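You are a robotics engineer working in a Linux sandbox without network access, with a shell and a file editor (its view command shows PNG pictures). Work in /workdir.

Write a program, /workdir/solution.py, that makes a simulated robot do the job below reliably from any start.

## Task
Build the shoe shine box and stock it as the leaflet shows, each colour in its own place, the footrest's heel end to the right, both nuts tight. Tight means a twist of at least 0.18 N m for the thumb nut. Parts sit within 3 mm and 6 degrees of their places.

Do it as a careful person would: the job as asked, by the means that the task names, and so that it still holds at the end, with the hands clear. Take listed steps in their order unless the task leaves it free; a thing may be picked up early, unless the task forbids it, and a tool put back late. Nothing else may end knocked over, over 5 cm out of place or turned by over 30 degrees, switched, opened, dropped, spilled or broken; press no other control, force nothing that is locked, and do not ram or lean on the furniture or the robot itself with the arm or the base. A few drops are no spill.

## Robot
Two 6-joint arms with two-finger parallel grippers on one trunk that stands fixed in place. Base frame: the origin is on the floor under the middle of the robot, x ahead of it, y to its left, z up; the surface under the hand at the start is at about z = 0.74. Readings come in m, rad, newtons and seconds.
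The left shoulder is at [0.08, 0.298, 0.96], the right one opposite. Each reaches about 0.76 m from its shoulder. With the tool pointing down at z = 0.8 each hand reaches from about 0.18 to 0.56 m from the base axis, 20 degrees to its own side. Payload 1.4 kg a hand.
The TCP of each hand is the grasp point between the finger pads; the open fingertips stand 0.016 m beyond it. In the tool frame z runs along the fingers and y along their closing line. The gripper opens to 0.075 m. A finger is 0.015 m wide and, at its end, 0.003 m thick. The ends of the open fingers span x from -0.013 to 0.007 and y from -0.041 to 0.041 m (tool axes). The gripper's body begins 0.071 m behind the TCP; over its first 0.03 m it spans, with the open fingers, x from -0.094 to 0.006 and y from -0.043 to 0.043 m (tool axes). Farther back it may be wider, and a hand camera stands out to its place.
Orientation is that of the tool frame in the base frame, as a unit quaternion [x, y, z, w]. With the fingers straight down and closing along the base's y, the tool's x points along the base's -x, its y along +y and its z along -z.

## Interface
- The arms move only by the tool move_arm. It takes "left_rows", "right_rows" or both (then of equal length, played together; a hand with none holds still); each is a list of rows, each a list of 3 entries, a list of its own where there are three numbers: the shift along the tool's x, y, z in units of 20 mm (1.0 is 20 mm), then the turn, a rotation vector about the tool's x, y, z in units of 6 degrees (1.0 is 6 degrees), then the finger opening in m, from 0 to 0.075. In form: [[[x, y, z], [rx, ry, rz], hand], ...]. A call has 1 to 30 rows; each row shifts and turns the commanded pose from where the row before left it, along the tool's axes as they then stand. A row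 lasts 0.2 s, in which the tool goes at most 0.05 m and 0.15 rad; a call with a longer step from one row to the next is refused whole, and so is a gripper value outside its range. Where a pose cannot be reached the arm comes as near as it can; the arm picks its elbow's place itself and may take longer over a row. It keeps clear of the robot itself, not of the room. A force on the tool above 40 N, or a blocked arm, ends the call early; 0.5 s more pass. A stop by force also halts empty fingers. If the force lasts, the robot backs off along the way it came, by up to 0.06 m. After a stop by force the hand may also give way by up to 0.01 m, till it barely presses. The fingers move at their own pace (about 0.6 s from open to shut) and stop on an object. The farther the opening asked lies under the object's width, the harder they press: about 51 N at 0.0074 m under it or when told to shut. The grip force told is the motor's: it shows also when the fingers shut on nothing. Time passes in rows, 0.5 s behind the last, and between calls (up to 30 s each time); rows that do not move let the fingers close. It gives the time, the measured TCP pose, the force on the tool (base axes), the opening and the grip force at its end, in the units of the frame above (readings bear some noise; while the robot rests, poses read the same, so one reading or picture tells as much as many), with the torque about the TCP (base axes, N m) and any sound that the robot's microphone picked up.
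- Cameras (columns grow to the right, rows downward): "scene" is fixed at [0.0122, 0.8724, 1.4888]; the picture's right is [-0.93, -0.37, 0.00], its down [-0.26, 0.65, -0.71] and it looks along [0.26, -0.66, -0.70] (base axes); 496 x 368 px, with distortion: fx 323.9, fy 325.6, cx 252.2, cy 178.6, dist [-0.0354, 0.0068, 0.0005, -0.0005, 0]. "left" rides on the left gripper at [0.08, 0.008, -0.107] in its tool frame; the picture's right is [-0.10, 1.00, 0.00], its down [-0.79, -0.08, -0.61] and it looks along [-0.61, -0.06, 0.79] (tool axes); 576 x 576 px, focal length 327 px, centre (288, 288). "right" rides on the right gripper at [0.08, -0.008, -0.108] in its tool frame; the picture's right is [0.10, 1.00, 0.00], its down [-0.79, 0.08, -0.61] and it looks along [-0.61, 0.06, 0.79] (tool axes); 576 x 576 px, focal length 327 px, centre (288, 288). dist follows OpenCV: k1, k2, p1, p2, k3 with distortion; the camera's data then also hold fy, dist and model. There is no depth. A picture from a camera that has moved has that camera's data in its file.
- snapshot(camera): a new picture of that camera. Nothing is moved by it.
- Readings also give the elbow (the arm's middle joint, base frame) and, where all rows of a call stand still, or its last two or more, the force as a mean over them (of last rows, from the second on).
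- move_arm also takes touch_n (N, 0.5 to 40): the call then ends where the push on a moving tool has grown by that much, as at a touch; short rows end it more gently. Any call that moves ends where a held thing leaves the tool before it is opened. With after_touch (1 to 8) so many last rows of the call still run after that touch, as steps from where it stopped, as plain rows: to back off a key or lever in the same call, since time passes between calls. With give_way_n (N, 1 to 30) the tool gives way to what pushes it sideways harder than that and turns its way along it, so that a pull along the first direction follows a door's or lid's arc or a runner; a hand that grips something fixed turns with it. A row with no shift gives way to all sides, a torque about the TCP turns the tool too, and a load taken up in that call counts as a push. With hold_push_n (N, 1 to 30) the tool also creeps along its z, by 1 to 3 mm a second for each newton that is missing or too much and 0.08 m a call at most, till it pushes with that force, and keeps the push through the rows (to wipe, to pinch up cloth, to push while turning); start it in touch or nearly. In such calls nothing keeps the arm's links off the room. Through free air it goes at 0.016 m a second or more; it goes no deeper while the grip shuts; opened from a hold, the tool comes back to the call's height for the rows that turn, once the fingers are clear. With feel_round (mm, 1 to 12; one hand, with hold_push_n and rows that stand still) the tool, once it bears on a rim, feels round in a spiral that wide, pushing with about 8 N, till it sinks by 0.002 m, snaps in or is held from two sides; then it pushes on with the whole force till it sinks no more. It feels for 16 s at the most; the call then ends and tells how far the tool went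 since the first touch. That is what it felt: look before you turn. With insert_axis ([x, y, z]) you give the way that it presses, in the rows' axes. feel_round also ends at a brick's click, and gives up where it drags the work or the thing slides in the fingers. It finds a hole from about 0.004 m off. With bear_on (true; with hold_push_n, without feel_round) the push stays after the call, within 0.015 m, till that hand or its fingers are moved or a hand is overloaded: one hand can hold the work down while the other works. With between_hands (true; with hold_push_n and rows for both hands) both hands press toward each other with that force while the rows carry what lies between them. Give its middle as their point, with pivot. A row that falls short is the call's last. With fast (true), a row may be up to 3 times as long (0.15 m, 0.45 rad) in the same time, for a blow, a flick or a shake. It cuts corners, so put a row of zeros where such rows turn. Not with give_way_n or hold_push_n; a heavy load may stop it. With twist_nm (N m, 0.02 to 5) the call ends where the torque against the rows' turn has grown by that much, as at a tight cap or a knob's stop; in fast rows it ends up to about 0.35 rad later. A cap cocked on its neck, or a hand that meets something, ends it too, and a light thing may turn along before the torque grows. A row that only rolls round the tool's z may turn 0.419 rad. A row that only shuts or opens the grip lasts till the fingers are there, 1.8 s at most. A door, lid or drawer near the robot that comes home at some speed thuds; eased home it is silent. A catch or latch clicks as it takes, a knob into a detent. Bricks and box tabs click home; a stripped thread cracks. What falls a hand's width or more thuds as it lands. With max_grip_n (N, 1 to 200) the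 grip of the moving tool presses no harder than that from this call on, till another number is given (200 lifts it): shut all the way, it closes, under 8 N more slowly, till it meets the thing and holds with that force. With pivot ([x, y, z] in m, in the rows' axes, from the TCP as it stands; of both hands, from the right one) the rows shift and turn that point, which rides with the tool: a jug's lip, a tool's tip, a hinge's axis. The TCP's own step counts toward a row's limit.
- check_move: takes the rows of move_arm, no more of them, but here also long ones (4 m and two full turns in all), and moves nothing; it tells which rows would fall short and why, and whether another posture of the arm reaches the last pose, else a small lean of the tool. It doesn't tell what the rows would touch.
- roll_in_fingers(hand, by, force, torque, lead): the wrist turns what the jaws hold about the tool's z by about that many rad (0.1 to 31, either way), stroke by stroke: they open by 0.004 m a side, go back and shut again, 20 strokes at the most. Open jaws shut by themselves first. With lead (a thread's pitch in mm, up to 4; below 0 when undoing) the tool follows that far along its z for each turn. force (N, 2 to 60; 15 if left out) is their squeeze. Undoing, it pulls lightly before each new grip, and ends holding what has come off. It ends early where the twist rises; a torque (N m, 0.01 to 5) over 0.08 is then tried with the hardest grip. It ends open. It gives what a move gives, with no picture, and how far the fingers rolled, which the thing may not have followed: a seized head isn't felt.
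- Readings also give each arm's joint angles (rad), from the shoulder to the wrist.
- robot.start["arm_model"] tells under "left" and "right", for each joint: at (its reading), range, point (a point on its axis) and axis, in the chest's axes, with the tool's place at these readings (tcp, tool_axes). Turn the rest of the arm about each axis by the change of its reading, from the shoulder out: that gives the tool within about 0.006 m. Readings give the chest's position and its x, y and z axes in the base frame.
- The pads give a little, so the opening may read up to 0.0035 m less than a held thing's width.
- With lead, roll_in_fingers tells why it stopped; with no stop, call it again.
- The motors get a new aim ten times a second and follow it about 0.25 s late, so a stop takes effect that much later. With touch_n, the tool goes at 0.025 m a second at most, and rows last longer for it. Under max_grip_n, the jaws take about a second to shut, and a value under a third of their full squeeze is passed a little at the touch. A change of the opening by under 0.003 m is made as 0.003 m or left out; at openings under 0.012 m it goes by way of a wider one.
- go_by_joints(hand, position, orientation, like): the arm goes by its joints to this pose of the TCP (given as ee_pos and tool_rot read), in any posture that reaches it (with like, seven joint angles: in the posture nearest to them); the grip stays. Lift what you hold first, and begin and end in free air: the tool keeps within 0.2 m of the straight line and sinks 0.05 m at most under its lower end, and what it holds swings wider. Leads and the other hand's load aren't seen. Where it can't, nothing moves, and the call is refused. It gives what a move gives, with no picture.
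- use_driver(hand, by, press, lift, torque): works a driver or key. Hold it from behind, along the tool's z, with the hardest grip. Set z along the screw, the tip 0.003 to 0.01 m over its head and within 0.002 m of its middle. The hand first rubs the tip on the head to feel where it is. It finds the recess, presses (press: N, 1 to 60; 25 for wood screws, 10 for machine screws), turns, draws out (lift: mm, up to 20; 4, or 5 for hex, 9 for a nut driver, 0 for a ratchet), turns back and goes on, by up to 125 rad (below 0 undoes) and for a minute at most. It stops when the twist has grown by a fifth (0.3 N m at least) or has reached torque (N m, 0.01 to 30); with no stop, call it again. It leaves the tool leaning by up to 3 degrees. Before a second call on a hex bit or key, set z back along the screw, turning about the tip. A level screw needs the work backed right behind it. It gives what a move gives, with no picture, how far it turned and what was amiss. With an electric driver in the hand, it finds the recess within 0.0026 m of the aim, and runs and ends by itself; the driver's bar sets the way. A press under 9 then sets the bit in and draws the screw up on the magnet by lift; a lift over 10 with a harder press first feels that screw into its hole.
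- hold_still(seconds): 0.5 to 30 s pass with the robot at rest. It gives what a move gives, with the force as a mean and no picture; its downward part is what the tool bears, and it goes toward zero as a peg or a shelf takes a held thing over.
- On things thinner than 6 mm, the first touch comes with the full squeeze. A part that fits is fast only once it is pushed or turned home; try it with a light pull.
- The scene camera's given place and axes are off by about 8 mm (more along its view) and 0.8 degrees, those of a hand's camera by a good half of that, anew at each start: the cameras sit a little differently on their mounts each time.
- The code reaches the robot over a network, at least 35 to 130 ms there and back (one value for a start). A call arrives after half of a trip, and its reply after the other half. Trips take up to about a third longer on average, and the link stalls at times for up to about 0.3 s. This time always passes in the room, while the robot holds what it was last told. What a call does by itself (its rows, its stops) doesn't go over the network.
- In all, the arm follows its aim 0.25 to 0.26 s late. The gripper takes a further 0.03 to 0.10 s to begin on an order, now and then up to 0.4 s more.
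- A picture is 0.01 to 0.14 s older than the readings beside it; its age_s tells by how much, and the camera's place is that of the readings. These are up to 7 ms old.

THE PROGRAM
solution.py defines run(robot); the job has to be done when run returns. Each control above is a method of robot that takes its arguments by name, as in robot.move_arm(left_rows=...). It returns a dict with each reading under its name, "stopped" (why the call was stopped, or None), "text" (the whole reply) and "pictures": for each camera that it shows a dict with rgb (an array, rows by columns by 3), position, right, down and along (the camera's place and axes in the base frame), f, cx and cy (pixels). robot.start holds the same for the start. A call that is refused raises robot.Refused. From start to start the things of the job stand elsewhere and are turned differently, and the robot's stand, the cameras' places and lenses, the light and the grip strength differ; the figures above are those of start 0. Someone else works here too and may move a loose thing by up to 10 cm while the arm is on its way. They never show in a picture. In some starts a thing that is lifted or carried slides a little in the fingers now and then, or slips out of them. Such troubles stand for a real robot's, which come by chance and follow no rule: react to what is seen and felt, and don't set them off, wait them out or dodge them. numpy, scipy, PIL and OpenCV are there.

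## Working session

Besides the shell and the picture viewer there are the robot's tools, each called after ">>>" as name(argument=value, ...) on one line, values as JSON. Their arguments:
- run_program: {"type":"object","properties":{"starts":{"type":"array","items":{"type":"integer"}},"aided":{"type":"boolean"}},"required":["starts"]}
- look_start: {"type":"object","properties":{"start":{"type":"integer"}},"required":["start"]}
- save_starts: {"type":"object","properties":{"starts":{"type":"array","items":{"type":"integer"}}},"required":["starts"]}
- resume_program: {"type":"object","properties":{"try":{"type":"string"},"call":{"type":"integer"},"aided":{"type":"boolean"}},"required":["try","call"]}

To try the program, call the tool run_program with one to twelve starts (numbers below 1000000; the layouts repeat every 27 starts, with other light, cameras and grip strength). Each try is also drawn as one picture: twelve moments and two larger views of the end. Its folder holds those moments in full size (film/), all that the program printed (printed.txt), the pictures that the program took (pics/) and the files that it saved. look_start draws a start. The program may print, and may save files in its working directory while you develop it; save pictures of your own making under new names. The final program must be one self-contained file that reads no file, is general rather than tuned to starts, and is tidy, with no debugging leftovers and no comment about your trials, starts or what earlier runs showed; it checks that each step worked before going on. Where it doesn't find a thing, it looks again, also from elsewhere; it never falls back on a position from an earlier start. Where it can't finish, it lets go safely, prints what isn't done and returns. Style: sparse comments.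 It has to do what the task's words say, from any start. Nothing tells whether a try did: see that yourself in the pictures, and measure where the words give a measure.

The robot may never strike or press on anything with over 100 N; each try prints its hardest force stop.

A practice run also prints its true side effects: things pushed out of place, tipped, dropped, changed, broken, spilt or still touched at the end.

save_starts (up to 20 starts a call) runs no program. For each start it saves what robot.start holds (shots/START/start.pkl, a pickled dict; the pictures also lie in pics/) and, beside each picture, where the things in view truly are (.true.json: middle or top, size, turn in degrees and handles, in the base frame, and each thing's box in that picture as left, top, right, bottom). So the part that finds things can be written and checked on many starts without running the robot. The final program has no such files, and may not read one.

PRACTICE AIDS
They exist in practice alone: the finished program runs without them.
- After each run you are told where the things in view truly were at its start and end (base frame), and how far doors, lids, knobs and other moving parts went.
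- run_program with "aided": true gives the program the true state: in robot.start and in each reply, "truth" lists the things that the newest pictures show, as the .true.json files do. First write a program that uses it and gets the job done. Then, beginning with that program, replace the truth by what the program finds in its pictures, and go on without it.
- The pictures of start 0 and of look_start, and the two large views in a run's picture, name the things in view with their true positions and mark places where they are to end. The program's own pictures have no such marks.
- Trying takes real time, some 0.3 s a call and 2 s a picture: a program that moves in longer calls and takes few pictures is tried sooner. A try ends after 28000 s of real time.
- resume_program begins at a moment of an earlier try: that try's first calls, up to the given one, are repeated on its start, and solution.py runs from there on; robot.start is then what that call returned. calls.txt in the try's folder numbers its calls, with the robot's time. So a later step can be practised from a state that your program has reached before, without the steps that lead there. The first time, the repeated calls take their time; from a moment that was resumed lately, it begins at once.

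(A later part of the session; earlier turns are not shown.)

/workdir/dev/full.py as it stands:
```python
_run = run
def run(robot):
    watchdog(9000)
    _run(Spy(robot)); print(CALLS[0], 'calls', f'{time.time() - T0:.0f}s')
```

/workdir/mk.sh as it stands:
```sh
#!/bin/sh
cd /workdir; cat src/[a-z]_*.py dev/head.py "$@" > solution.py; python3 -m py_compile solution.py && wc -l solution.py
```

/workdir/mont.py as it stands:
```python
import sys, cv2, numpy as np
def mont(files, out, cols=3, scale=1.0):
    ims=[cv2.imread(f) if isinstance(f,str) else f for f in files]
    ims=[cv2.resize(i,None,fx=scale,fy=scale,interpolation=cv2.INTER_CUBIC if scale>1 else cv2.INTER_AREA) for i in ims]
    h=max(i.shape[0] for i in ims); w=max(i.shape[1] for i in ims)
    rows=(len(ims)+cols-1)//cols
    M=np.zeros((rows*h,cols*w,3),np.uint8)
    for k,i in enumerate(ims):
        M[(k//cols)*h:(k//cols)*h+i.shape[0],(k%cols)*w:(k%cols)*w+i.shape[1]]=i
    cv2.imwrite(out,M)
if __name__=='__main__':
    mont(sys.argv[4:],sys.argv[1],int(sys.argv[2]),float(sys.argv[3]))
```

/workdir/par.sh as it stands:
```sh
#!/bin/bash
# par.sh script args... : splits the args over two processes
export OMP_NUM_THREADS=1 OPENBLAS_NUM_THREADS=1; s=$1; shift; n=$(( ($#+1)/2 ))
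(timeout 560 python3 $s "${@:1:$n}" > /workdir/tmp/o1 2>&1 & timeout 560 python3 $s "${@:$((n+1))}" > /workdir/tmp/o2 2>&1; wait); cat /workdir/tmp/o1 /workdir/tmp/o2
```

```bash
cd /workdir && cat dev/mock.py && cat dev/surv2.py && diff -r tmp/src_v9 src | head -400
```

```text
exec(open('/workdir/dev/off.py').read())
CALLS=[0]
def save(*a): pass
class Bot:
    class Refused(Exception): pass
class Mock(Job):
    """Kinematics only: no contacts, and every fit succeeds."""
    n=0; clock=0; want=0.026; turns=0
    def call(s,control,**k):
        s.n+=1; s.clock+=.7
        for a in s.arms:
            if k.get('hand')==a.name: a.cmd=a.q
            rows=k.get(a.name+'_rows')
            if rows:
                assert len(rows)<=30; s.clock+=.2*len(rows)
                T=chain(a.cmd)[0]
                for sh,w,g in rows:
                    assert norm(sh)<=2.5 and norm(w)*6*DEG<=.15
                    T=T@frame(np.array(sh)*.02,turn(np.array(w)*6*DEG)); a.cmd=aim=solve_chain(T)[0]
                    aim=aim-(a.held.weight*droop(aim) if a.held else 0); a.passed(np.clip(a.q,aim-a.drag*.9,aim+a.drag*.9))
                a.gap=g or s.want; a.twist=.4
        stop=None
        if 'twist_nm' in k:
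            s.turns+=1; stop='torque' if s.turns%3==0 else None
        return {'stopped':stop,'text':''}
    def grasp(s,arm,part,grasp,width,skew=(0,0)): s.want=width; Job.grasp(s,arm,part,grasp,width,skew)
    def hand_over(s,part,leg): s.want=leg.taker.width; Job.hand_over(s,part,leg)
    def picture(s,arm,*a): s.n+=1; return View(arm,dict(rgb=np.zeros((576,576,3),np.uint8),f=327,cx=288,cy=288),[])
    def track(s,*a,**k): return True
    def refit(s,v,part,starts,S,*a):
        if len(starts)<4 and part.parent is s.box: s.put(part,starts[0],S,part.parent)
    def nut_height(s,arm,nut): Job.nut_height(s,arm,nut); return .001
def fresh(job,cls=Mock):
    for p in job.parts+[job.box]:
        f=Part(p.kind); p.usual,p.spare,p.squeeze,p.shape=f.usual,f.spare,f.squeeze,f.shape; p.tight=False; p.holds=[]; p.unsure=False; p.weight=f.weight; p.last=getattr(p,'last',None)
    for a in job.arms: a.load,a.drag,a.bias=0,MM*np.array([5.3,13.5,8,6,6.7,6.6]),np.zeros(6)
    job.berth=job.box.pose; job.left.cmd=job.left.aim; job.right.cmd=job.right.aim; job.__class__=cls; job.robot=Bot
    return job
def only(*keys):
    global log
    def log(*a):
        if a[0] in keys: print(*[(f'{x:.1f}' if isinstance(x,float) else (np.round(x,1) if isinstance(x,np.ndarray) else x)) for x in a])
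if __name__=='__main__' and sys.argv[0].endswith('mock.py'):
    only('TROUBLE','stroke',*os.environ.get('K','').split())
    for run in sys.argv[1:]:
        job=fresh(restore(glob.glob(f'/workdir/runs/{run}*/box.pk')[0])); print(run); t=time.time()
        for step in job.open_steps(): job.install(*step)
        print(job.n,'calls',round(job.clock),'s',round(time.time()-t),'cpu')
        job.wind_up()
exec(open('/workdir/dev/off.py').read())
VERBOSE=False
class Rep(Job):
    def overlook(s,arm,points,views,count,near=.33):
        for _ in range(count):
            c,name,arms,things,P=s.S.pop(0); assert name==arm.name,(c,name)
            for a,r in zip(s.arms,arms): a.q,a.slack,a.gap=r[0],r[1],r[3]
            s.robot.next={'pictures':{name:pic(s.run,c)}}; views.append(s.picture(arm))
Arm.anchor=lambda s:None
for run in sys.argv[1:]:
    d=sorted(glob.glob('/workdir/runs/'+run+'*'))[0]; L=int(run.split('start')[1])%27; old=restore(d+'/box.pk'); t0=time.time()
    job=Rep(Fake(load(f'/workdir/shots/{L}/start.pkl'))); job.run=run
    for a,b in zip(job.arms,old.arms): a.mount,a.foot=b.mount,b.foot
    f=open(d+'/states.pk','rb'); job.S=[pickle.load(f) for _ in range(40)]
    try: job.survey()
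    except Exception as e: print(run,L,'FAIL',repr(e),[p.name for p in job.parts if p.local is None]); continue
    truth={tuple(t['centre']) for tf in glob.glob(f'/workdir/shots/{L}/pics/*.true.json') for j in [json.load(open(tf))] for t in (j if isinstance(j,list) else j['things'])}
    E=[]
    for t in job.parts:
        if t.local is not None and t.kind in('jar','upright','brush'):
            p=apply(t.pose,t.shape.middle); E.append(min((p-c for c in truth),key=lambda e:norm(e[:2]))[:2])
    E=np.array(E)*1e3; gap=max(min([norm((p.pose[:3,3]-o.pose[:3,3])[:2]) for o in old.parts if o.name==p.name and o.local is not None] or [print('old lacks',p.name) or 0]) for p in job.parts)
    print(run,L,40-len(job.S),'mean',np.round(E.mean(0),1),'max',round(np.abs(E).max(),1),'vs old',round(gap*1e3),*[np.round(a.errors[[0,1,2,3,4,5,24,29]]*1e3).astype(int) for a in job.arms],round(time.time()-t0),flush=True)
diff -r tmp/src_v9/c_arm.py src/c_arm.py
82,84c82,87
<                           + [0, 0, 0, 2, -14, 0] + [0] * 6)
<     SPREAD = MM * np.array([30] * 6 + [0.8, 0.7, 0.7, 0.9, 1.1, 1.3] + [1.5, 1, 1, 1, 1, 1] + [0, 1, 1.5, 5, 8, 0]
<                            + [7, 7, 7, 7, 7, 0] + [5, 5, 5, 11, 11, 11])
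---
>                           + [-1, 0, -2, 1, -16, 0] + [0] * 6)
>     SPREAD = MM * np.array([16, 16, 16, 40, 30, 35] + [0.8, 0.7, 0.7, 0.9, 1.1, 1.3] + [1.5, 1, 1, 1, 1, 1] + [0, 1, 1.5, 5, 8, 0]
>                            + [4, 4, 4, 6, 7, 7] + [5, 5, 5, 11, 11, 11])
>     # How the foot's error goes with the offsets of the joints, for which it makes up at the fingertips.
>     TIES = np.array([[0, 0, 0.22, 0.24, 0, 0], [0, 0, 0, 0, -0.05, -0.03], [0, 0, 0.1, -0.03, 0, 0],
>                      [0, 0, 0, 0, -0.07, 0], [0, -0.6, -0.3, 0, 0, 0], [-1, 0, 0, 0, -0.32, 0]])
117,118c120,138
<     def stand(self):
<         return nudged(self.foot, self.errors[self.FOOT])
---
>     def prior(self):
>         root = np.diag(self.SPREAD)
>         root[self.FOOT] += self.TIES @ root[self.OFFSET]
>         return root @ root.T
> 
>     def share(self, angles):
>         """How much of the foot's error shows at the hand; it fades as the elbow straightens."""
>         (x, y, z), fore = self.errors[self.FOOT][:3], math.hypot(*FORE)
>         heading, lean, bend = angles[..., 0], angles[..., 1], angles[..., 2] + math.atan2(*FORE)
>         out, up = (UPPER * f(lean) + fore * f(lean + bend) for f in (np.sin, np.cos))
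>         most = 0.155 * UPPER * fore * np.maximum(np.sin(bend), 0.1)
>         return most / np.maximum(most, np.abs((x * np.cos(heading) + y * np.sin(heading)) * out + z * up))
> 
>     def stand(self, angles):
>         """Where the foot seems to be at these joint angles."""
>         return self.foot + np.multiply.outer(self.share(angles), nudged(self.foot, self.errors[self.FOOT]) - self.foot)
> 
>     def tool_at(self, angles):
>         return self.stand(angles) @ chain(angles)[0]
130c150
<         return self.stand @ chain(self.angles)[0]
---
>         return self.tool_at(self.angles)
137c157,158
<         stand, (_, points, axes) = self.stand, chain(self.angles)
---
>         angles = self.angles
>         stand, (_, points, axes) = self.stand(angles), chain(angles)
143c164,165
<         stand, T, J, torque = self.stand, self.pose, self.rates(point), gravity(*chain(self.angles))
---
>         angles, T, J = self.angles, self.pose, self.rates(point)
>         foot = self.share(angles) * moved_to(point, self.stand(angles)[:3, 3])
146c168
<         A[:, self.span] = np.hstack([J, J, J * self.slack, J * torque, moved_to(point, stand[:3, 3]), mount * camera])
---
>         A[:, self.span] = np.hstack([J, J, J * self.slack, J * gravity(*chain(angles)), foot, mount * camera])
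diff -r tmp/src_v9/d_vision.py src/d_vision.py
330c330
<         self.members, spreads = arms + things, []
---
>         self.members, size = arms + things, 0
332,335c332,335
<             own = list(m.SPREAD) if m in arms else [0.0] * 6
<             m.span = slice(len(spreads), len(spreads) + len(own))
<             spreads += own
<         self.P = np.diag(spreads) ** 2
---
>             m.span = slice(size, size := size + (len(m.errors) if m in arms else 6))
>         self.P = np.zeros((size, size))
>         for arm in arms:
>             self.reset(arm.span, arm.prior)
348c348
<         self.reset(slice(start, start + 6), np.diag(scale * arm.SPREAD[arm.JITTER]) ** 2)
---
>         self.reset(slice(start, start + 6), np.diag(scale * arm.SPREAD[arm.JITTER] / arm.share(arm.angles)) ** 2)
diff -r tmp/src_v9/e_motion.py src/e_motion.py
58,61c58,64
<         return solve_chain(inv(self.stand) @ T, self.limits())
< 
<     def tool_at(self, angles):
<         return self.stand @ chain(angles)[0]
---
>         poses = T.reshape(-1, 4, 4)
>         angles, room = solve_chain(inv(nudged(self.foot, self.errors[self.FOOT])) @ poses, self.limits())
>         far = np.flatnonzero(room > -0.3)
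>         far = far[self.share(angles[far]) < 1]
>         for _ in range(6 if len(far) else 0):
>             angles[far], room[far] = solve_chain(np.linalg.solve(self.stand(angles[far]), poses[far]), self.limits())
>         return angles.reshape(T.shape[:-2] + (6,)), room.reshape(T.shape[:-2])
67c70,71
<         T, points, axes = chain(self.angles if angles is None else angles)
---
>         angles = self.angles if angles is None else angles
>         stand, (T, points, axes) = self.stand(angles), chain(angles)
69c73
<         T, points, across = self.stand @ T, apply(self.stand, points), self.stand[:3, :3] @ axes[1]
---
>         T, points, across = stand @ T, apply(stand, points), stand[:3, :3] @ axes[1]
diff -r tmp/src_v9/f_world.py src/f_world.py
313c313
<             points, colours = apply(T, spots), [np.ones((20, 3))]
---
>             points, found = apply(T, spots), [np.full(20, 0.35)]
316,317c316,318
<                 colours.append(view.light[tuple(np.rint(view.project(seen)).astype(int).T[::-1])] + 1e-6)
<             return np.mean(np.vstack(colours).min(1) / np.vstack(colours).max(1)) + 0.02 * T[2, 2]
---
>                 colours = view.light[tuple(np.rint(view.project(seen)).astype(int).T[::-1])] + 1e-6
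>                 found.append(colours.min(1) / colours.max(1))
>             return np.concatenate(found).mean() + 0.02 * T[2, 2]
446,447c447,449
<             self.belief.reset(arm.span, np.diag(0.4 * arm.SPREAD) ** 2)
<         self.put(self.box, self.box.pose, spread(6, 0, 0, 1))
---
>             arm.errors[arm.FOOT] = arm.USUAL[arm.FOOT] + arm.TIES @ arm.errors[arm.OFFSET]
>             self.belief.reset(arm.span, 0.2 * arm.prior)
>         self.put(self.box, self.box.pose, spread(8, 0, 0, 1.2))
diff -r tmp/src_v9/g_plan.py src/g_plan.py
107c107
<         return least_gap(apply(arm.stand, points), np.r_[balls[:, 3], [0.045] * len(links)], bodies)
---
>         return least_gap(carried(arm.stand(angles), points), np.r_[balls[:, 3], [0.045] * len(links)], bodies)
219c219,220
<         movable = [p for p in self.known(part) if p in self.parts and (p.seat is None or p.kind in STOCK)]
---
>         others = [p for p in self.known(part) if p in self.parts and (p.seat is None or p.kind in STOCK)]
>         movable = cache(lambda p: p.seat is None or self.ease(p, p.pose) > 0)
223,224c224,225
<             near = sorted(movable, key=lambda p: np.linalg.norm(apply(p.pose, p.shape.skin) - middle - 0.03 * EZ, axis=1).min())[:4]
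<             return next((gone for n in range(3) for gone in itertools.combinations(near, n) if works(gone)), None)
---
>             near = sorted(others, key=lambda p: np.linalg.norm(apply(p.pose, p.shape.skin) - middle - 0.03 * EZ, axis=1).min())[:4]
>             return next((gone for n in range(3) for gone in itertools.combinations(near, n) if all(map(movable, gone)) and works(gone)), None)
248c249
<         heading = math.atan2(*(spots[0] - arm.stand[:3, 3])[1::-1]) / DEG
---
>         heading = math.atan2(*(spots[0] - arm.foot[:3, 3])[1::-1]) / DEG
271c272
<         return max(min(norm((apply(pose, k * EX) - arm.stand[:3, 3])[:2]) for arm in self.arms for k in (0.17, -0.17)) - 0.53, 0)
---
>         return max(min(norm((apply(pose, k * EX) - arm.foot[:3, 3])[:2]) for arm in self.arms for k in (0.17, -0.17)) - 0.53, 0)
274c275
<         return min(norm((apply(pose, part.shape.middle) - arm.stand[:3, 3])[:2]) for arm in self.arms)
---
>         return min(norm((apply(pose, part.shape.middle) - arm.foot[:3, 3])[:2]) for arm in self.arms)
298c299
<         heading, balls, options = math.atan2(*(centre - arm.stand[:3, 3])[1::-1]), hand_balls(0), []
---
>         heading, balls, options = math.atan2(*(centre - arm.foot[:3, 3])[1::-1]), hand_balls(0), []
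325c326
<         out = np.min([np.linalg.norm(spots[:, :2, 3] - arm.stand[:2, 3], axis=1) for arm in self.arms], 0)
---
>         out = np.min([np.linalg.norm(spots[:, :2, 3] - arm.foot[:2, 3], axis=1) for arm in self.arms], 0)
426c427
<             own, far = (np.linalg.norm((p - arm.stand[:3, 3])[:, :2], axis=1) for p in (own, far))
---
>             own, far = (np.linalg.norm((p - arm.foot[:3, 3])[:, :2], axis=1) for p in (own, far))
diff -r tmp/src_v9/h_job.py src/h_job.py
95c95
<         arms = sorted(self.arms, key=lambda arm: norm(around - arm.stand[:3, 3]))
---
>         arms = sorted(self.arms, key=lambda arm: norm(around - arm.foot[:3, 3]))
diff -r tmp/src_v9/i_job.py src/i_job.py
32,33c32,33
<     def sits(self, part, seat, play=0.002):
<         across, tilt = (play, 4) if part.kind in LOOSE else (0.005, 5)
---
>     def sits(self, part, seat, strict):
>         across, tilt = (0.002 if strict else 0.0027, 4) if part.kind in LOOSE else (0.005, 5)
40c40
<         press, out = arm.rates(tool[:3, 3]) @ droop(arm.angles), unit((tool[:3, 3] - arm.stand[:3, 3]) * (1, 1, 0))
---
>         press, out = arm.rates(tool[:3, 3]) @ droop(arm.angles), unit((tool[:3, 3] - arm.foot[:3, 3]) * (1, 1, 0))
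174c174
<     def advance(self, part, seat, depth, direct):
---
>     def advance(self, part, seat, depth, troubles):
179c179
<             if self.sits(part, seat):
---
>             if self.sits(part, seat, strict=troubles < 3):
192c192
<         leg = self.take(part, self.box.pose @ seat, [self.box.pose @ stop for stop in stops], direct or not part.holder)
---
>         leg = self.take(part, self.box.pose @ seat, [self.box.pose @ stop for stop in stops], troubles % 3 < 2 or not part.holder)
225c225
<         self.persist(f'fitting the {name}', lambda troubles: self.advance(part, seat, depth, troubles % 3 < 2) and (name != 'nut' or self.tighten(part)))
---
>         self.persist(f'fitting the {name}', lambda troubles: self.advance(part, seat, depth, troubles) and (name != 'nut' or self.tighten(part)))
319c319
<             elif not self.sits(part, part.seat, 0.0027):
---
>             elif not self.sits(part, part.seat, strict=False):
```

```bash
cd /workdir && ./mk.sh dev/full.py && time ./par.sh dev/mock.py 035_start116 035_start121 035_start126 035_start108
```

```text
2887 solution.py
035_start116
stroke left 19 0.0
stroke right 19 0.0
547 calls 896 s 15 cpu
035_start121
stroke left 19 0.0
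stroke right 19 0.0
553 calls 904 s 17 cpu
035_start126
stroke left 19 0.0
stroke right 19 0.0
475 calls 785 s 15 cpu
035_start108
stroke left 19 0.0
stroke left 19 0.0
502 calls 873 s 24 cpu
real	0m39.516s
user	1m10.701s
sys	0m0.592s
```

```bash
cd /workdir && cat dev/off.py && cat dev/full.py && cat dev/head.py
```

```text
import sys,pickle,glob,time,os
sys.path.insert(0,'/workdir')
for _f in sorted(glob.glob('/workdir/src/[a-y]_*.py')): exec(compile(open(_f).read(),_f,'exec'))
np.set_printoptions(precision=2,suppress=True,linewidth=200)
from mont import mont
def load(f): return pickle.load(open(f,'rb'))
def paint(view,bodies,scale=1,box=None,others=(),gamma=1):
    im=view.rgb[:,:,::-1]
    if gamma!=1: im=(255*(im/255.)**gamma).astype(np.uint8)
    im=cv2.resize(im,None,fx=scale,fy=scale,interpolation=cv2.INTER_CUBIC)
    for sh,T in bodies:
        o=Outline(view,sh,T,list(others)+[(s,P,.25*MM) for s,P in bodies if P is not T])
        if o.count:
            for p in o.uv: cv2.circle(im,tuple(((p+.5)*scale*16-8).astype(int).tolist()),8 if scale<2 else 12,(0,255,0),-1,cv2.LINE_AA,4)
    if box: x0,y0,x1,y1=box;im=im[::-1,::-1][int(y0*scale):int(y1*scale),int(x0*scale):int(x1*scale)][::-1,::-1]
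    return np.ascontiguousarray(im[::-1,::-1])
VERBOSE=True
def log(*a):
    if VERBOSE: print(*[(f'{x:.1f}' if isinstance(x,float) else (np.round(x,1) if isinstance(x,np.ndarray) else x)) for x in a])
class Fake:
    def __init__(s,start): s.start=start;s.next=None
    def snapshot(s,camera): return s.next
class _U(pickle.Unpickler):
    def persistent_load(s,k): return None if k=='robot' else globals()[k]
def _fat(s,d): s.__dict__.update(d);s.light=cv2.GaussianBlur(LINEAR[s.rgb],(0,0),.7)
View.__setstate__=_fat
Shape.bores=[]
def restore(path): return _U(open(path,'rb')).load()[1]
def last(n,name): return sorted(glob.glob(f'/workdir/runs/*_start{n}/{name}'))[-1]
import json
def pic(run,call):
    d=sorted(glob.glob('/workdir/runs/'+run+'*'))[0];fs=sorted((f for f in glob.glob(d+'/pics/*.png') if 'scene' not in f),key=lambda f:int(f.split('/')[-1].split('_')[0]))
    calls=[int(l.split()[0]) for l in open(d+'/calls.txt') if 'snapshot' in l]
    f=fs[len(fs)-len(calls)+calls.index(call)]
    j=json.load(open(f[:-4]+'.json')); j['rgb']=cv2.imread(f)[:,:,::-1].copy(); j['name']=f.split('_')[-1][:-4]
    return j
def view_at(job,run,call):
    """Rebuilds the View of a snapshot call, setting the arm's joints from the camera's pose."""
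    j=pic(run,call); arm=job.left if j['name']=='left' else job.right
    arm.q=solve_chain(inv(arm.foot)@camera_of(j)@inv(arm.mount))[0]
    job.robot=Fake(None); job.robot.next={'pictures':{arm.name:j}}
    return job.picture(arm)
def snaps(run):
    d=sorted(glob.glob('/workdir/runs/'+run+'*'))[0]
    return [int(l.split()[0]) for l in open(d+'/calls.txt') if 'snapshot' in l]
import traceback
def excuse():
    e=sys.exc_info()[1]
    return str(e) if isinstance(e,Trouble) else traceback.format_exc()
def at(run,call):
    """The job as it stood at a snapshot, with that view."""
    d=sorted(glob.glob('/workdir/runs/'+run+'*'))[0]; job=restore(d+'/box.pk'); f=open(d+'/states.pk','rb')
    while True:
        c,name,arms,things,P=pickle.load(f)
        if c>=call: break
    job.belief.P=P; all_=job.arms+job.things
    for a,r in zip(job.arms,arms): a.q,a.slack,a.errors,a.gap,a.opening=r; a.held=None; a.aim=a.q
    for t,(n,col,loc,par,seat) in zip(job.things,things):
        t.name,t.colour,t.local,t.parent,t.seat=n,col,loc,None if par is None else all_[par],seat
        if par is not None and par<2: all_[par].held=t
        if isinstance(t,Part): g=Part(t.kind); t.holds=[t.local]; t.unsure=False; t.usual,t.spare,t.shape,t.weight=g.usual,g.spare,g.shape,g.weight
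    arm=job.left if name=='left' else job.right
    return job,View(arm,pic(run,c),[(s,T,-6*MM) for s,T in job.other(arm).bodies()])
def layouts():
    L={}
    for f in sorted(glob.glob('/workdir/runs/*/box.pk')):
        r=f.split('/')[-2]; L[int(r.split('start')[1])%27]=r
    return dict(sorted(L.items()))
def zoom(job,v,things,point,w=125,h=80,scale=3,gamma=.7):
    H,W=v.rgb.shape[:2]; cu=v.project(np.array([point]))[0]
    x=int(np.clip(W-cu[0],w,W-w));y=int(np.clip(H-cu[1],h,H-h))
    return paint(v,[(p.shape,p.pose) for p in things],scale,(x-w,y-h,x+w,y+h),[(t.shape,t.pose,.25*MM) for t in job.known(*things)],gamma=gamma)
Part.misses=[]

Part.stayed=False
_run = run
def run(robot):
    watchdog(9000)
    _run(Spy(robot)); print(CALLS[0], 'calls', f'{time.time() - T0:.0f}s')


import pickle, time, os, sys, json
np.set_printoptions(precision=1, suppress=True, linewidth=200)
LOG = open('log.txt', 'w'); T0 = time.time(); CALLS = [0, 0.0]
def log(*a):
    print(f'[{CALLS[0]}]', *[(f'{x:.1f}' if isinstance(x, float) else (np.round(x, 1) if isinstance(x, np.ndarray) else x)) for x in a], file=LOG, flush=True)
class Spy:
    def __init__(s, robot): s.r = robot; s.start = robot.start; s.Refused = robot.Refused; s.truth = robot.start.get('truth'); s.last = None
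    def __getattr__(s, name):
        f = getattr(s.r, name)
        def g(**k):
            CALLS[0] += 1
            out = f(**k)
            if out.get('truth'): s.truth = out['truth']
            if name != 'snapshot':
                s.last = out
                extra = [l for l in out['text'].split('\n') if l and not re.match(r'(clock|left_|right_|chest|truth|\w+ joints allow)', l)]
                if extra: log('  said', name, ' | '.join(extra)[:330])
            return out
        return g
class Pk(pickle.Pickler):
    def persistent_id(s, o):
        if isinstance(o, Spy): return 'robot'
        if isinstance(o, type) and globals().get(o.__name__) is o and o.__module__ == Spy.__module__: return o.__name__
def save(name, obj):
    with open(name + '.pk', 'wb') as f: Pk(f).dump((CALLS[0], obj))
    log('saved', name, f'{time.time() - T0:.0f}s cpu {time.process_time():.0f}s')
def restore(path, robot):
    u = pickle.Unpickler(open(path, 'rb'))
    class U(pickle.Unpickler):
        def persistent_load(s, k): return robot if k == 'robot' else globals()[k]
    CALLS[0], obj = U(open(path, 'rb')).load()
    return obj
def _lean(s):
    return {k: v for k, v in s.__dict__.items() if k not in ('light', 'edge_distance', 'cells', 'open_air')}
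def _fat(s, d):
    s.__dict__.update(d); s.light = cv2.GaussianBlur(LINEAR[s.rgb], (0, 0), 0.7)
View.__getstate__, View.__setstate__ = _lean, _fat
import re, traceback
def excuse():
    e = sys.exc_info()[1]
    return str(e) if isinstance(e, Trouble) else traceback.format_exc()
STATES = open('states.pk', 'wb')
_picture = World.picture
def _pictured(s, arm, *a, **k):
    v = _picture(s, arm, *a, **k)
    all_ = s.arms + s.things
    pickle.dump((CALLS[0], arm.name, [(x.q, x.slack, x.errors.copy(), x.gap, x.opening) for x in s.arms],
                 [(t.name, t.colour, t.local, None if t.parent is None else all_.index(t.parent), getattr(t, 'seat', None)) for t in s.things], s.belief.P), STATES); STATES.flush()
    return v
World.picture = _pictured
import threading
def watchdog(seconds):
    t = threading.Timer(seconds, lambda: (log('WATCHDOG'), os._exit(1))); t.daemon = True; t.start()
```

```bash
cd /workdir && cat src/i_job.py src/z_run.py
```

```text
# ---------------------------------------------------------------- the job

# The leaflet's steps as (part, x, y, z, yaw, height of the rim that it passes), in the box's frame; in mm and degrees.
STEPS = ([('long divider', 0, 30, 10.3, 0, 40)] + [('short divider', x, 30, 10.3, 90, 40) for x in (44.5, -44.5)]
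         + [(f'{colour} brush', x, -0.25, 9, 0, 40) for colour, x in (('black', -89.05), ('brown', 0), ('natural', 89.05))]
         + [(name, x, 60.25, 9, 0, 40) for name, x in (('blue carton', -89.05), ('flask', 0), ('green carton', 89.05))]
         + [(f'{colour} jar', x, -63.1, 22, 0, 40) for colour, x in (('black', -75.1), ('brown', -25), ('oxblood', 25), ('neutral', 75.1))]
         + [('black dauber', -119.15, -63.1, 12, 0, 40), ('natural dauber', 119.15, -63.1, 12, 0, 40)]
         + [('upright', x, 0, 11, 0, 40) for x in (153.2, -153.2)] + [('footrest', 0, 0, 122, 0, 148.8)]
         + [('nut', x, 0, 141, 0, 148.8) for x in (-153.3, 153.3)])
STOCKED = 15
BOARD, PITCH, NUT_GAP, BEAR = 0.134, 0.001, 0.038, 0.007


def landings(part, depth):
    """How a part may come to rest over its seat: in it, or if it is a divider, with either end left on the rim."""
    lean = depth / 2 / part.shape.hi[0]
    return np.array([np.eye(4)] + [frame(depth / 2 * EZ, turn(EY * lean * k)) for k in (1, -1) if part.kind in DIVIDERS])


class Job(Handler):
    def error(self, part, goal):
        """Where the part is, as a nudge from its goal; both are in the box's frame."""
        pose = inv(self.box.pose) @ part.pose
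        d = offset(pose, goal)
        if part.folds == ROUND:
            d[3:] = cross(EZ, pose[:3, 2]) if pose[2, 2] > 0 else EX
        return d

    def sits(self, part, seat, strict):
        across, tilt = (0.002 if strict else 0.0027, 4) if part.kind in LOOSE else (0.005, 5)
        up = 0.01 if part.kind == 'nut' else 0.0026 if part.kind in DIVIDERS else 0.005
        errors = [np.abs(self.error(part, goal)) for goal in seat @ part.twins[:2]]
        return any(norm(d[:2]) < across and d[2] < up and d[3:].max() < tilt * DEG for d in errors)

    def wriggle(self, arm, tool, inset):
        """Bear on the rim, now more and now less, and sweep from side to side, working outward from inset before the pose."""
        press, out = arm.rates(tool[:3, 3]) @ droop(arm.angles), unit((tool[:3, 3] - arm.foot[:3, 3]) * (1, 1, 0))
        press /= -press[2]
        start = shifted(nudged(tool, BEAR * press), -inset * out)
        d = offset(raised(tool, -BEAR), start)
        n = 8 * int(2 + norm(d[:3]) / 0.0014)
        poses = [shifted(nudged(start, d * k / n + 0.0025 * math.sin(0.625 * math.pi * k) * press),
                         0.006 * math.sin(0.25 * math.pi * k) * cross(EZ, out)) for k in range(n + 1)]
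        self.go(arm, np.clip(arm.solve(np.array(poses))[0], *arm.limits()), None, learn=False)

    def mates(self, part, goal):
        """The fitted parts on which this one is to sit; they have some play."""
        kinds = {'footrest': ['upright'], 'nut': ['footrest', 'upright']}.get(part.kind, [])
        mates = [p for kind in kinds for p in self.parts if p.kind == kind and p.seat is not None and p.seat[0, 3] * goal[0, 3] >= 0]
        for mate in mates:
            self.put(mate, self.box.pose @ mate.seat, spread(0.2, 0.3, 0.55, 0.6) if mate.kind == 'upright' else spread(1.3, 0.3, 0.2, 0.5), self.box)
        return mates

    def alight(self, part, goal, height, tolerance, beyond):
        """Inch the wrist till the part is in line, then lower it past the height by the shoulder alone."""
        arm, scale = part.holder, np.array([1, 1, 0 if part.folds == ROUND else 0.7 * part.shape.hi[:2].max()])
        lift, low, before = 0.005, 0.0015, np.zeros(3)
        for left in range(10, -1, -1):
            d, J = self.error(part, goal), np.kron(np.eye(2), self.box.pose[:3, :3].T) @ arm.rates(part.pose[:3, 3])
            above, fall = d[2] - height, J[:, 1] / J[2, 1]
            miss, A = (d - fall * above)[[0, 1, 5]] * scale, (J - np.outer(fall, J[2]))[[0, 1, 5], 3:] * scale[:, None]
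            step = -np.linalg.solve(A.T @ A + 1e-4 * np.eye(3), A.T @ miss)
            step *= np.abs(step) * np.linalg.norm(A, axis=0) > tolerance * (1.5 - 0.07 * left)
            log('  inch', miss * 1e3, above * 1e3, step * 1e3)
            stuck = norm(before) > 0.0015 and norm(miss - before) < 0.3 * norm(before)
            low, before = min(above + 0.002, 0.006) if stuck else low, np.zeros(3)
            if left and (norm(miss) > (0.005 if left == 10 else 0.009) or not low < above < low + 0.0085):
                lift = np.clip(lift + 0.5 * (low + 0.0035 - above), 0.003, 0.014)
                self.slide(arm, self.box.pose @ raised(goal, height + lift) @ inv(part.local), learn=False)
            elif left and step.any():
                before = miss
                self.go(arm, [arm.angles + np.r_[0, 0, 0, np.clip(step, -0.015, 0.015)]], 0.02, learn=False)
            else:
                break
        for gain in (1, 2):
            self.go(arm, [arm.angles - np.eye(6)[1] * gain * max(above + beyond, 0) / J[2, 1]], 0.004, learn=False)
            above = self.error(part, goal)[2] - height
            log('  sunk', above * 1e3)
            if above < (-0.003 if height and part.kind in LOOSE else 0.003):
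                break

    def put_in(self, part, seat, depth):
        """Lower the held part by depth into its seat in the box, and let go."""
        arm, loose, goal = part.holder, part.kind in LOOSE, seat

        def error():
            return self.error(part, goal)

        def on_rim():
            return depth - 0.004 < error()[2] < depth + 0.005

        def tool(height):
            return self.box.pose @ raised(goal, height) @ inv(part.local)

        def hover():
            return self.lifted(arm, arm.solve(tool(depth + 0.005))[0], 0.024)

        self.travel(arm, hover())
        for attempt in range(5):
            mates = self.mates(part, seat)
            if self.observe(arm, mates) is False:
                self.seek_box()
                raise Trouble('the box had moved')
            if arm.solve(np.array([tool(0), tool(depth)]))[1].min() < 0.01:
                raise Trouble(f'the {part.name} cannot be put in as it is held')
            self.slide(arm, tool(depth + 0.005))
            self.observe(arm, mates, across=attempt or part.kind in DIVIDERS)
            if part.kind == 'nut':
                goal = frame(apply(mates[-1].local, STUD) - depth * EZ, seat[:3, :3])
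            log('low', error() * 1e3, *[apply(m.local, STUD) * 1e3 for m in mates if m.kind == 'upright'])
            self.alight(part, goal, depth, 0.0012 if loose else 0.00035, BEAR)
            log('tried', error() * 1e3, arm.force)
            for inset in () if loose else (0, 0.004):
                if on_rim() or (not inset and part.kind in DIVIDERS + ('footrest',)):
                    self.wriggle(arm, tool(depth), inset)
                    log('wriggled', error() * 1e3, arm.force)
            if loose and error()[2] < depth - 0.003:
                self.slide(arm, tool(0.005), pace=0.008, learn=False)
                self.observe(arm)
                if error()[2] < 0.01:
                    self.alight(part, goal, 0, 0.0007, 0.003)
            for sink in (0.004, 0.025):
                if 0.002 + 0.1 * sink < error()[2] < depth - 0.003 and norm(error()[:2]) < 0.01:
                    self.slide(arm, tool(-sink), pace=0.008, learn=False)
                    log('down', error() * 1e3, arm.force)
            arm.anchor()
            self.loosen(self.box, spread(0.4, 0, 0, 0.15))
            self.loosen_in_hand(part, 1 if part.kind in DIVIDERS else 0.4)
            self.observe(arm, mates, strained=True)
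            log('seen', error() * 1e3)
            if error()[2] < (0.004 if loose else max(0.004, 0.4 * depth)) and norm(error()[:2]) < 0.004:
                return self.release(part, self.box, self.box.pose @ goal @ landings(part, depth))
            if part.kind == 'nut' and abs(error()[2] - depth) < 0.004:
                self.touch(part, mates[-1], STUD)
                log('touched', error() * 1e3)
            self.slide(arm, raised(arm.pose, max(0.008, depth + 0.005 - error()[2])), arm.tool_at(hover()), pace=0.012, learn=False)
        raise Trouble(f'the {part.name} does not go in')

    def take(self, part, end, stops, direct):
        """Plan the next leg, with smaller margins if need be, and have the part in hand for it; None if it had to be pushed first."""
        for self.daring in (False, True):
            push = self.plan_push(part)
            leg = push or self.plan(part, end, stops, direct)
            self.daring = False
            if push:
                log('PUSH', push[3:], part.name, push[0].name, push[1][0, :3, 3] * 1e3, push[0].solve(push[1][0])[0] / DEG, offset(push[2][-1], push[2][0]) * 1e3)
                return self.push(part, *push)
            if leg.arm:
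                log('PLAN', part.name, leg.merit, leg.arm.name, leg.grasp[:3, 3] * 1e3, leg.width * 1e3, math.acos(-leg.grasp[2, 2]) / DEG, leg.skew, leg.spot is not None and leg.spot[:3, 3] * 1e3, leg.taker is not None)
                if not part.holder:
                    self.pick(part, leg)
                return leg
            log('PLAN none')
        if not part.holder:
            self.lose(part)
        raise Trouble(f'the {part.name} cannot be reached')

    def set_aside(self, part):
        """Bring the part one leg nearer to a roomy spot; tells whether it is there."""
        if part.local is None:
            self.seek(part)
        spots = self.roomy_spots(part)
        leg = self.take(part, spots[0], spots, False)
        if not leg:
            return False
        if leg.taker:
            return self.hand_over(part, leg)
        self.put_down(part, leg.spot @ leg.twin)
        return part.local is not None

    def advance(self, part, seat, depth, troubles):
        """Bring the part one leg nearer to its seat; tells whether it is there."""
        if part.local is None:
            self.seek(part)
        if not part.holder:
            if self.sits(part, seat, strict=troubles < 3):
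                self.put(part, part.pose, part.doubt(0.7, 0.7, 0.7, 0.7), self.box)
                part.seat = seat
                return True
            if norm(offset(self.box.pose, self.berth) * (1, 1, 0, 0, 0, 0.2)) > 0.03:
                return self.persist('moving the box', lambda _: self.move_box())
            if blocker := self.blocker(part, self.box.pose @ seat):
                return self.persist(f'setting the {blocker.name} aside', lambda _: self.set_aside(blocker))
        x, stops = seat[0, 3], []
        if part.kind == 'upright' and x > 0 and part.parent is not self.box:
            stops = [flat(-x, 0, seat[2, 3])]
        if part.kind == 'nut' and part.pose[2, 3] < TABLE + 0.1:
            stops = [flat(u, 0, BOARD + 0.0078) for u in (0, -0.05)]
        leg = self.take(part, self.box.pose @ seat, [self.box.pose @ stop for stop in stops], troubles % 3 < 2 or not part.holder)
        if not leg:
            return False
        if leg.taker:
            self.hand_over(part, leg)
        elif leg.spot is None:
            self.put_in(part, seat @ leg.twin, depth)
            log('RESULT', part.name, part.local is not None and self.error(part, seat @ leg.twin) * 1e3)
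        elif part.kind == 'upright' and leg.spot[2, 3] > TRAY + 0.003:
            self.put_in(part, stops[0] @ leg.twin, depth)
        else:
            self.put_down(part, leg.spot @ leg.twin)

    def persist(self, what, action, most=24):
        """Repeat an action till it tells that it is done, getting over troubles on the way."""
        troubles = 0
        for _ in range(most):
            try:
                if action(troubles):
                    return
            except (Trouble, ValueError, self.robot.Refused):
                log('TROUBLE', what, excuse())
                troubles += 1
                self.regain()
        raise Lost(f'{what} failed again and again')

    def open_steps(self, count=len(STEPS)):
        steps = [(name, flat(x * MM, y * MM, z * MM, yaw * DEG), (rim - z) * MM) for name, x, y, z, yaw, rim in STEPS[:count]]
        return [step for step in steps if not any(np.array_equal(p.seat, step[1]) and (p.kind != 'nut' or p.tight) for p in self.parts)]

    def install(self, name, seat, depth):
        end = apply(self.box.pose, seat[:3, 3])
        part = min((p for p in self.parts if p.name == name and p.seat is None), key=lambda p: 9 if p.local is None else norm(p.pose[:3, 3] - end))
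        self.persist(f'fitting the {name}', lambda troubles: self.advance(part, seat, depth, troubles) and (name != 'nut' or self.tighten(part)))
        save(f's{CALLS[0]}', self)

    def stroke(self, nut):
        """The arm that turns the nut farthest in one go, and the poses of its tool on the way."""
        best, middle = (0, None, None), np.r_[nut.pose[:2, 3], TABLE + BOARD + 0.012]
        bodies = self.solids(nut)
        for arm, tilt in itertools.product(self.arms, range(0, 22, 3)):
            tools = np.array([tool_down(*middle, -yaw, tilt) for yaw in range(0, 720, 10)]) @ frame(-PAD * EZ)
            angles, room = arm.solve(tools)
            fine = (np.minimum(room, arm.solve(raised(tools, 0.009))[1]) > 0.025) & (np.diff(angles[:, 5], prepend=-9) > 0)
            fine &= self.clearance(arm, angles, bodies, 0.026) > 0.0005
            free = self.clearance(arm, angles, bodies, NUT_GAP) > 0.001
            for k in np.flatnonzero(fine[:36] & free[:36]):
                n = np.cumprod(fine[k:k + 19]).sum()
                best = max(best, (n + 3 * free[k + n - 1] + room[k:k + n].min() - 0.3 * tilt, arm, tools[k:k + n]), key=lambda b: b[0])
        if best[0] < 5:
            raise Trouble('the nut cannot be reached')
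        return best[1:]

    def nut_height(self, arm, nut):
        """Look at the nut on its stud; tells how far it is above the footrest."""
        view, mates = self.picture(arm), self.mates(nut, nut.seat)
        if self.track(view, self.box, 0.45, spread(2, 0, 0, 1)) is False:
            self.seek_box()
            raise Trouble('the box had moved')
        self.track(view, mates[0])
        hole = mates[0].pose @ flat(nut.seat[0, 3], 0, 0.012)
        self.put(nut, raised(hole, 0.003), spread(0.7, 4, 0.6, 0), self.box)
        if self.track(view, nut, 0.45) is False:
            self.lose(nut)
            raise Trouble('the nut is not on its stud')
        log('nut at', offset(nut.pose, hole) * 1e3)
        return nut.pose[2, 3] - hole[2, 3]

    def snug(self, arm, nut):
        """Turn on in small steps with a firm grip; tells whether the nut got tight."""
        arm.grip(0, max_grip_n=200)
        axis, start, lead, twists = frame(nut.pose[:3, 3]), arm.pose, arm.q + arm.trim(arm.q) - arm.angles, [0]
        for k in range(1, 14):
            angles, room = arm.solve(axis @ flat(0, 0, 0, -0.045 * k) @ inv(axis) @ start)
            if room < 0.01 or arm.send([angles + lead] * 3):
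                break
            twists.append(arm.twist)
            log('snug', offset(arm.pose, start) * 1e3, (arm.aim - arm.q) * 1e3, arm.twist * 1e3, arm.force)
            if twists[-1] > 0.37 and sum(twists[-2:]) > 0.68:
                return True
        return False

    def tighten(self, nut):
        arm, tools = self.stroke(nut)
        log('stroke', arm.name, len(tools), math.acos(-tools[0][2, 2]) / DEG)
        self.park(self.other(arm))
        before = nut.pose[:3, 3]
        self.travel(arm, self.lifted(arm, arm.solve(tools[0])[0], 0.035), NUT_GAP)
        height = self.nut_height(arm, nut)
        tools = frame((nut.pose[:3, 3] - before) * (1, 1, 0)) @ tools
        self.slide(arm, raised(tools[0], 0.018), tools[0], pace=0.012)
        for _ in range(500 // len(tools)):
            arm.grip(0, max_grip_n=20)
            if abs(arm.gap - 0.026) > 0.004:
                raise Trouble('the nut was missed')
            stopped = arm.glide(arm.line(*raised(tools[1:], -0.003)), 0.044, learn=False, twist_nm=0.15)
            reached = min(range(len(tools)), key=lambda i: abs(offset(arm.pose, tools[i])[5]))
            height -= PITCH * reached / 36
            log('turned', reached, height * 1e3, arm.gap * 1e3, offset(arm.pose, tools[reached]) * 1e3, arm.twist * 1e3)
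            if stopped and height > 0.003 and self.nut_height(arm, nut) > 0.004:
                # It binds above the footrest: ease it back rather than force the thread.
                arm.glide(arm.line(*tools[reached::-1]), 0.03, learn=False)
            elif stopped and self.snug(arm, nut):
                arm.anchor()
                arm.grip(NUT_GAP)
                self.rise(arm, 0.035)
                log('TIGHT')
                nut.tight = self.nut_height(arm, nut) < 0.004
                return nut.tight
            elif stopped:
                arm.anchor()
            arm.grip(NUT_GAP)
            reached = min(range(len(tools)), key=lambda i: abs(offset(arm.pose, tools[i])[5]))
            self.slide(arm, *raised(tools[reached:0:-1], 0.009), tools[0], pace=0.044)
        raise Trouble('the nut does not get tight')

    def inspect(self):
        """Look the stock over, and mark what no longer sits in its place."""
        views, seated = [], [p for p in self.parts if p.seat is not None and p.kind in STOCK]
        for arm in self.arms:
            self.overlook(arm, patch(self.box.pose, *sorted((0.03 * arm.side, -0.14 * arm.side)), -0.08, 0.08, 0.04), views, 2, 0.22)
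        if not self.track(views[-1], self.box, 0.45):
            return self.seek_box()
        self.revisit(views, [self.box])
        for part in seated:
            if not self.recheck(part, views):
                self.lose(part)
            elif not self.sits(part, part.seat, strict=False):
                part.seat = None
        return True

    def complete(self, count):
        """Do what is open of the first steps; tells whether a look afterwards finds them all done."""
        while steps := self.open_steps(count):
            self.install(*steps[0])
        return self.inspect() and not self.open_steps(count)

    def work(self):
        self.persist('looking round', lambda _: self.survey())
        self.persist('moving the box', lambda _: self.move_box())
        save('box', self)
        self.persist('stocking the box', lambda _: self.complete(STOCKED), 5)
        self.persist('fitting the footrest', lambda _: self.complete(len(STEPS)), 5)

    def let_go(self, arm):
        """Lower what the hand holds till it touches something, and open the fingers."""
        path, gap = arm.line(raised(arm.pose, TABLE - arm.pose[2, 3])), arm.gap
        free = np.cumprod(self.clearance(arm, path, self.obstacles(arm)) > 0).sum()
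        arm.glide(path[:free + 1], 0.012)
        arm.grip(gap + PICK_GAP)
        self.lose(arm.held)
        arm.glide(arm.line(arm.tool_at(self.lifted(arm, arm.angles, 0.06))), 0.015)

    def wind_up(self):
        """Put down what is still held, and take both hands clear."""
        for part in [arm.held for arm in self.arms if arm.held]:
            with suppress(Lost):
                self.persist('putting down', lambda _: not part.holder or self.set_aside(part), 4)
        for arm in self.arms:
            if arm.held:
                self.let_go(arm)
            with suppress(Lost):
                self.persist('drawing back', lambda _: self.park(arm) or True, 4)


def run(robot):
    job = Job(robot)
    try:
        job.work()
    except Lost as reason:
        print(f'Stopped: {reason}.')
    job.wind_up()
    left = [name for name, _, _ in job.open_steps()]
    print('Not done: ' + ', '.join(left) + '.' if left else 'The box is built and stocked, and both nuts are tight.')
```

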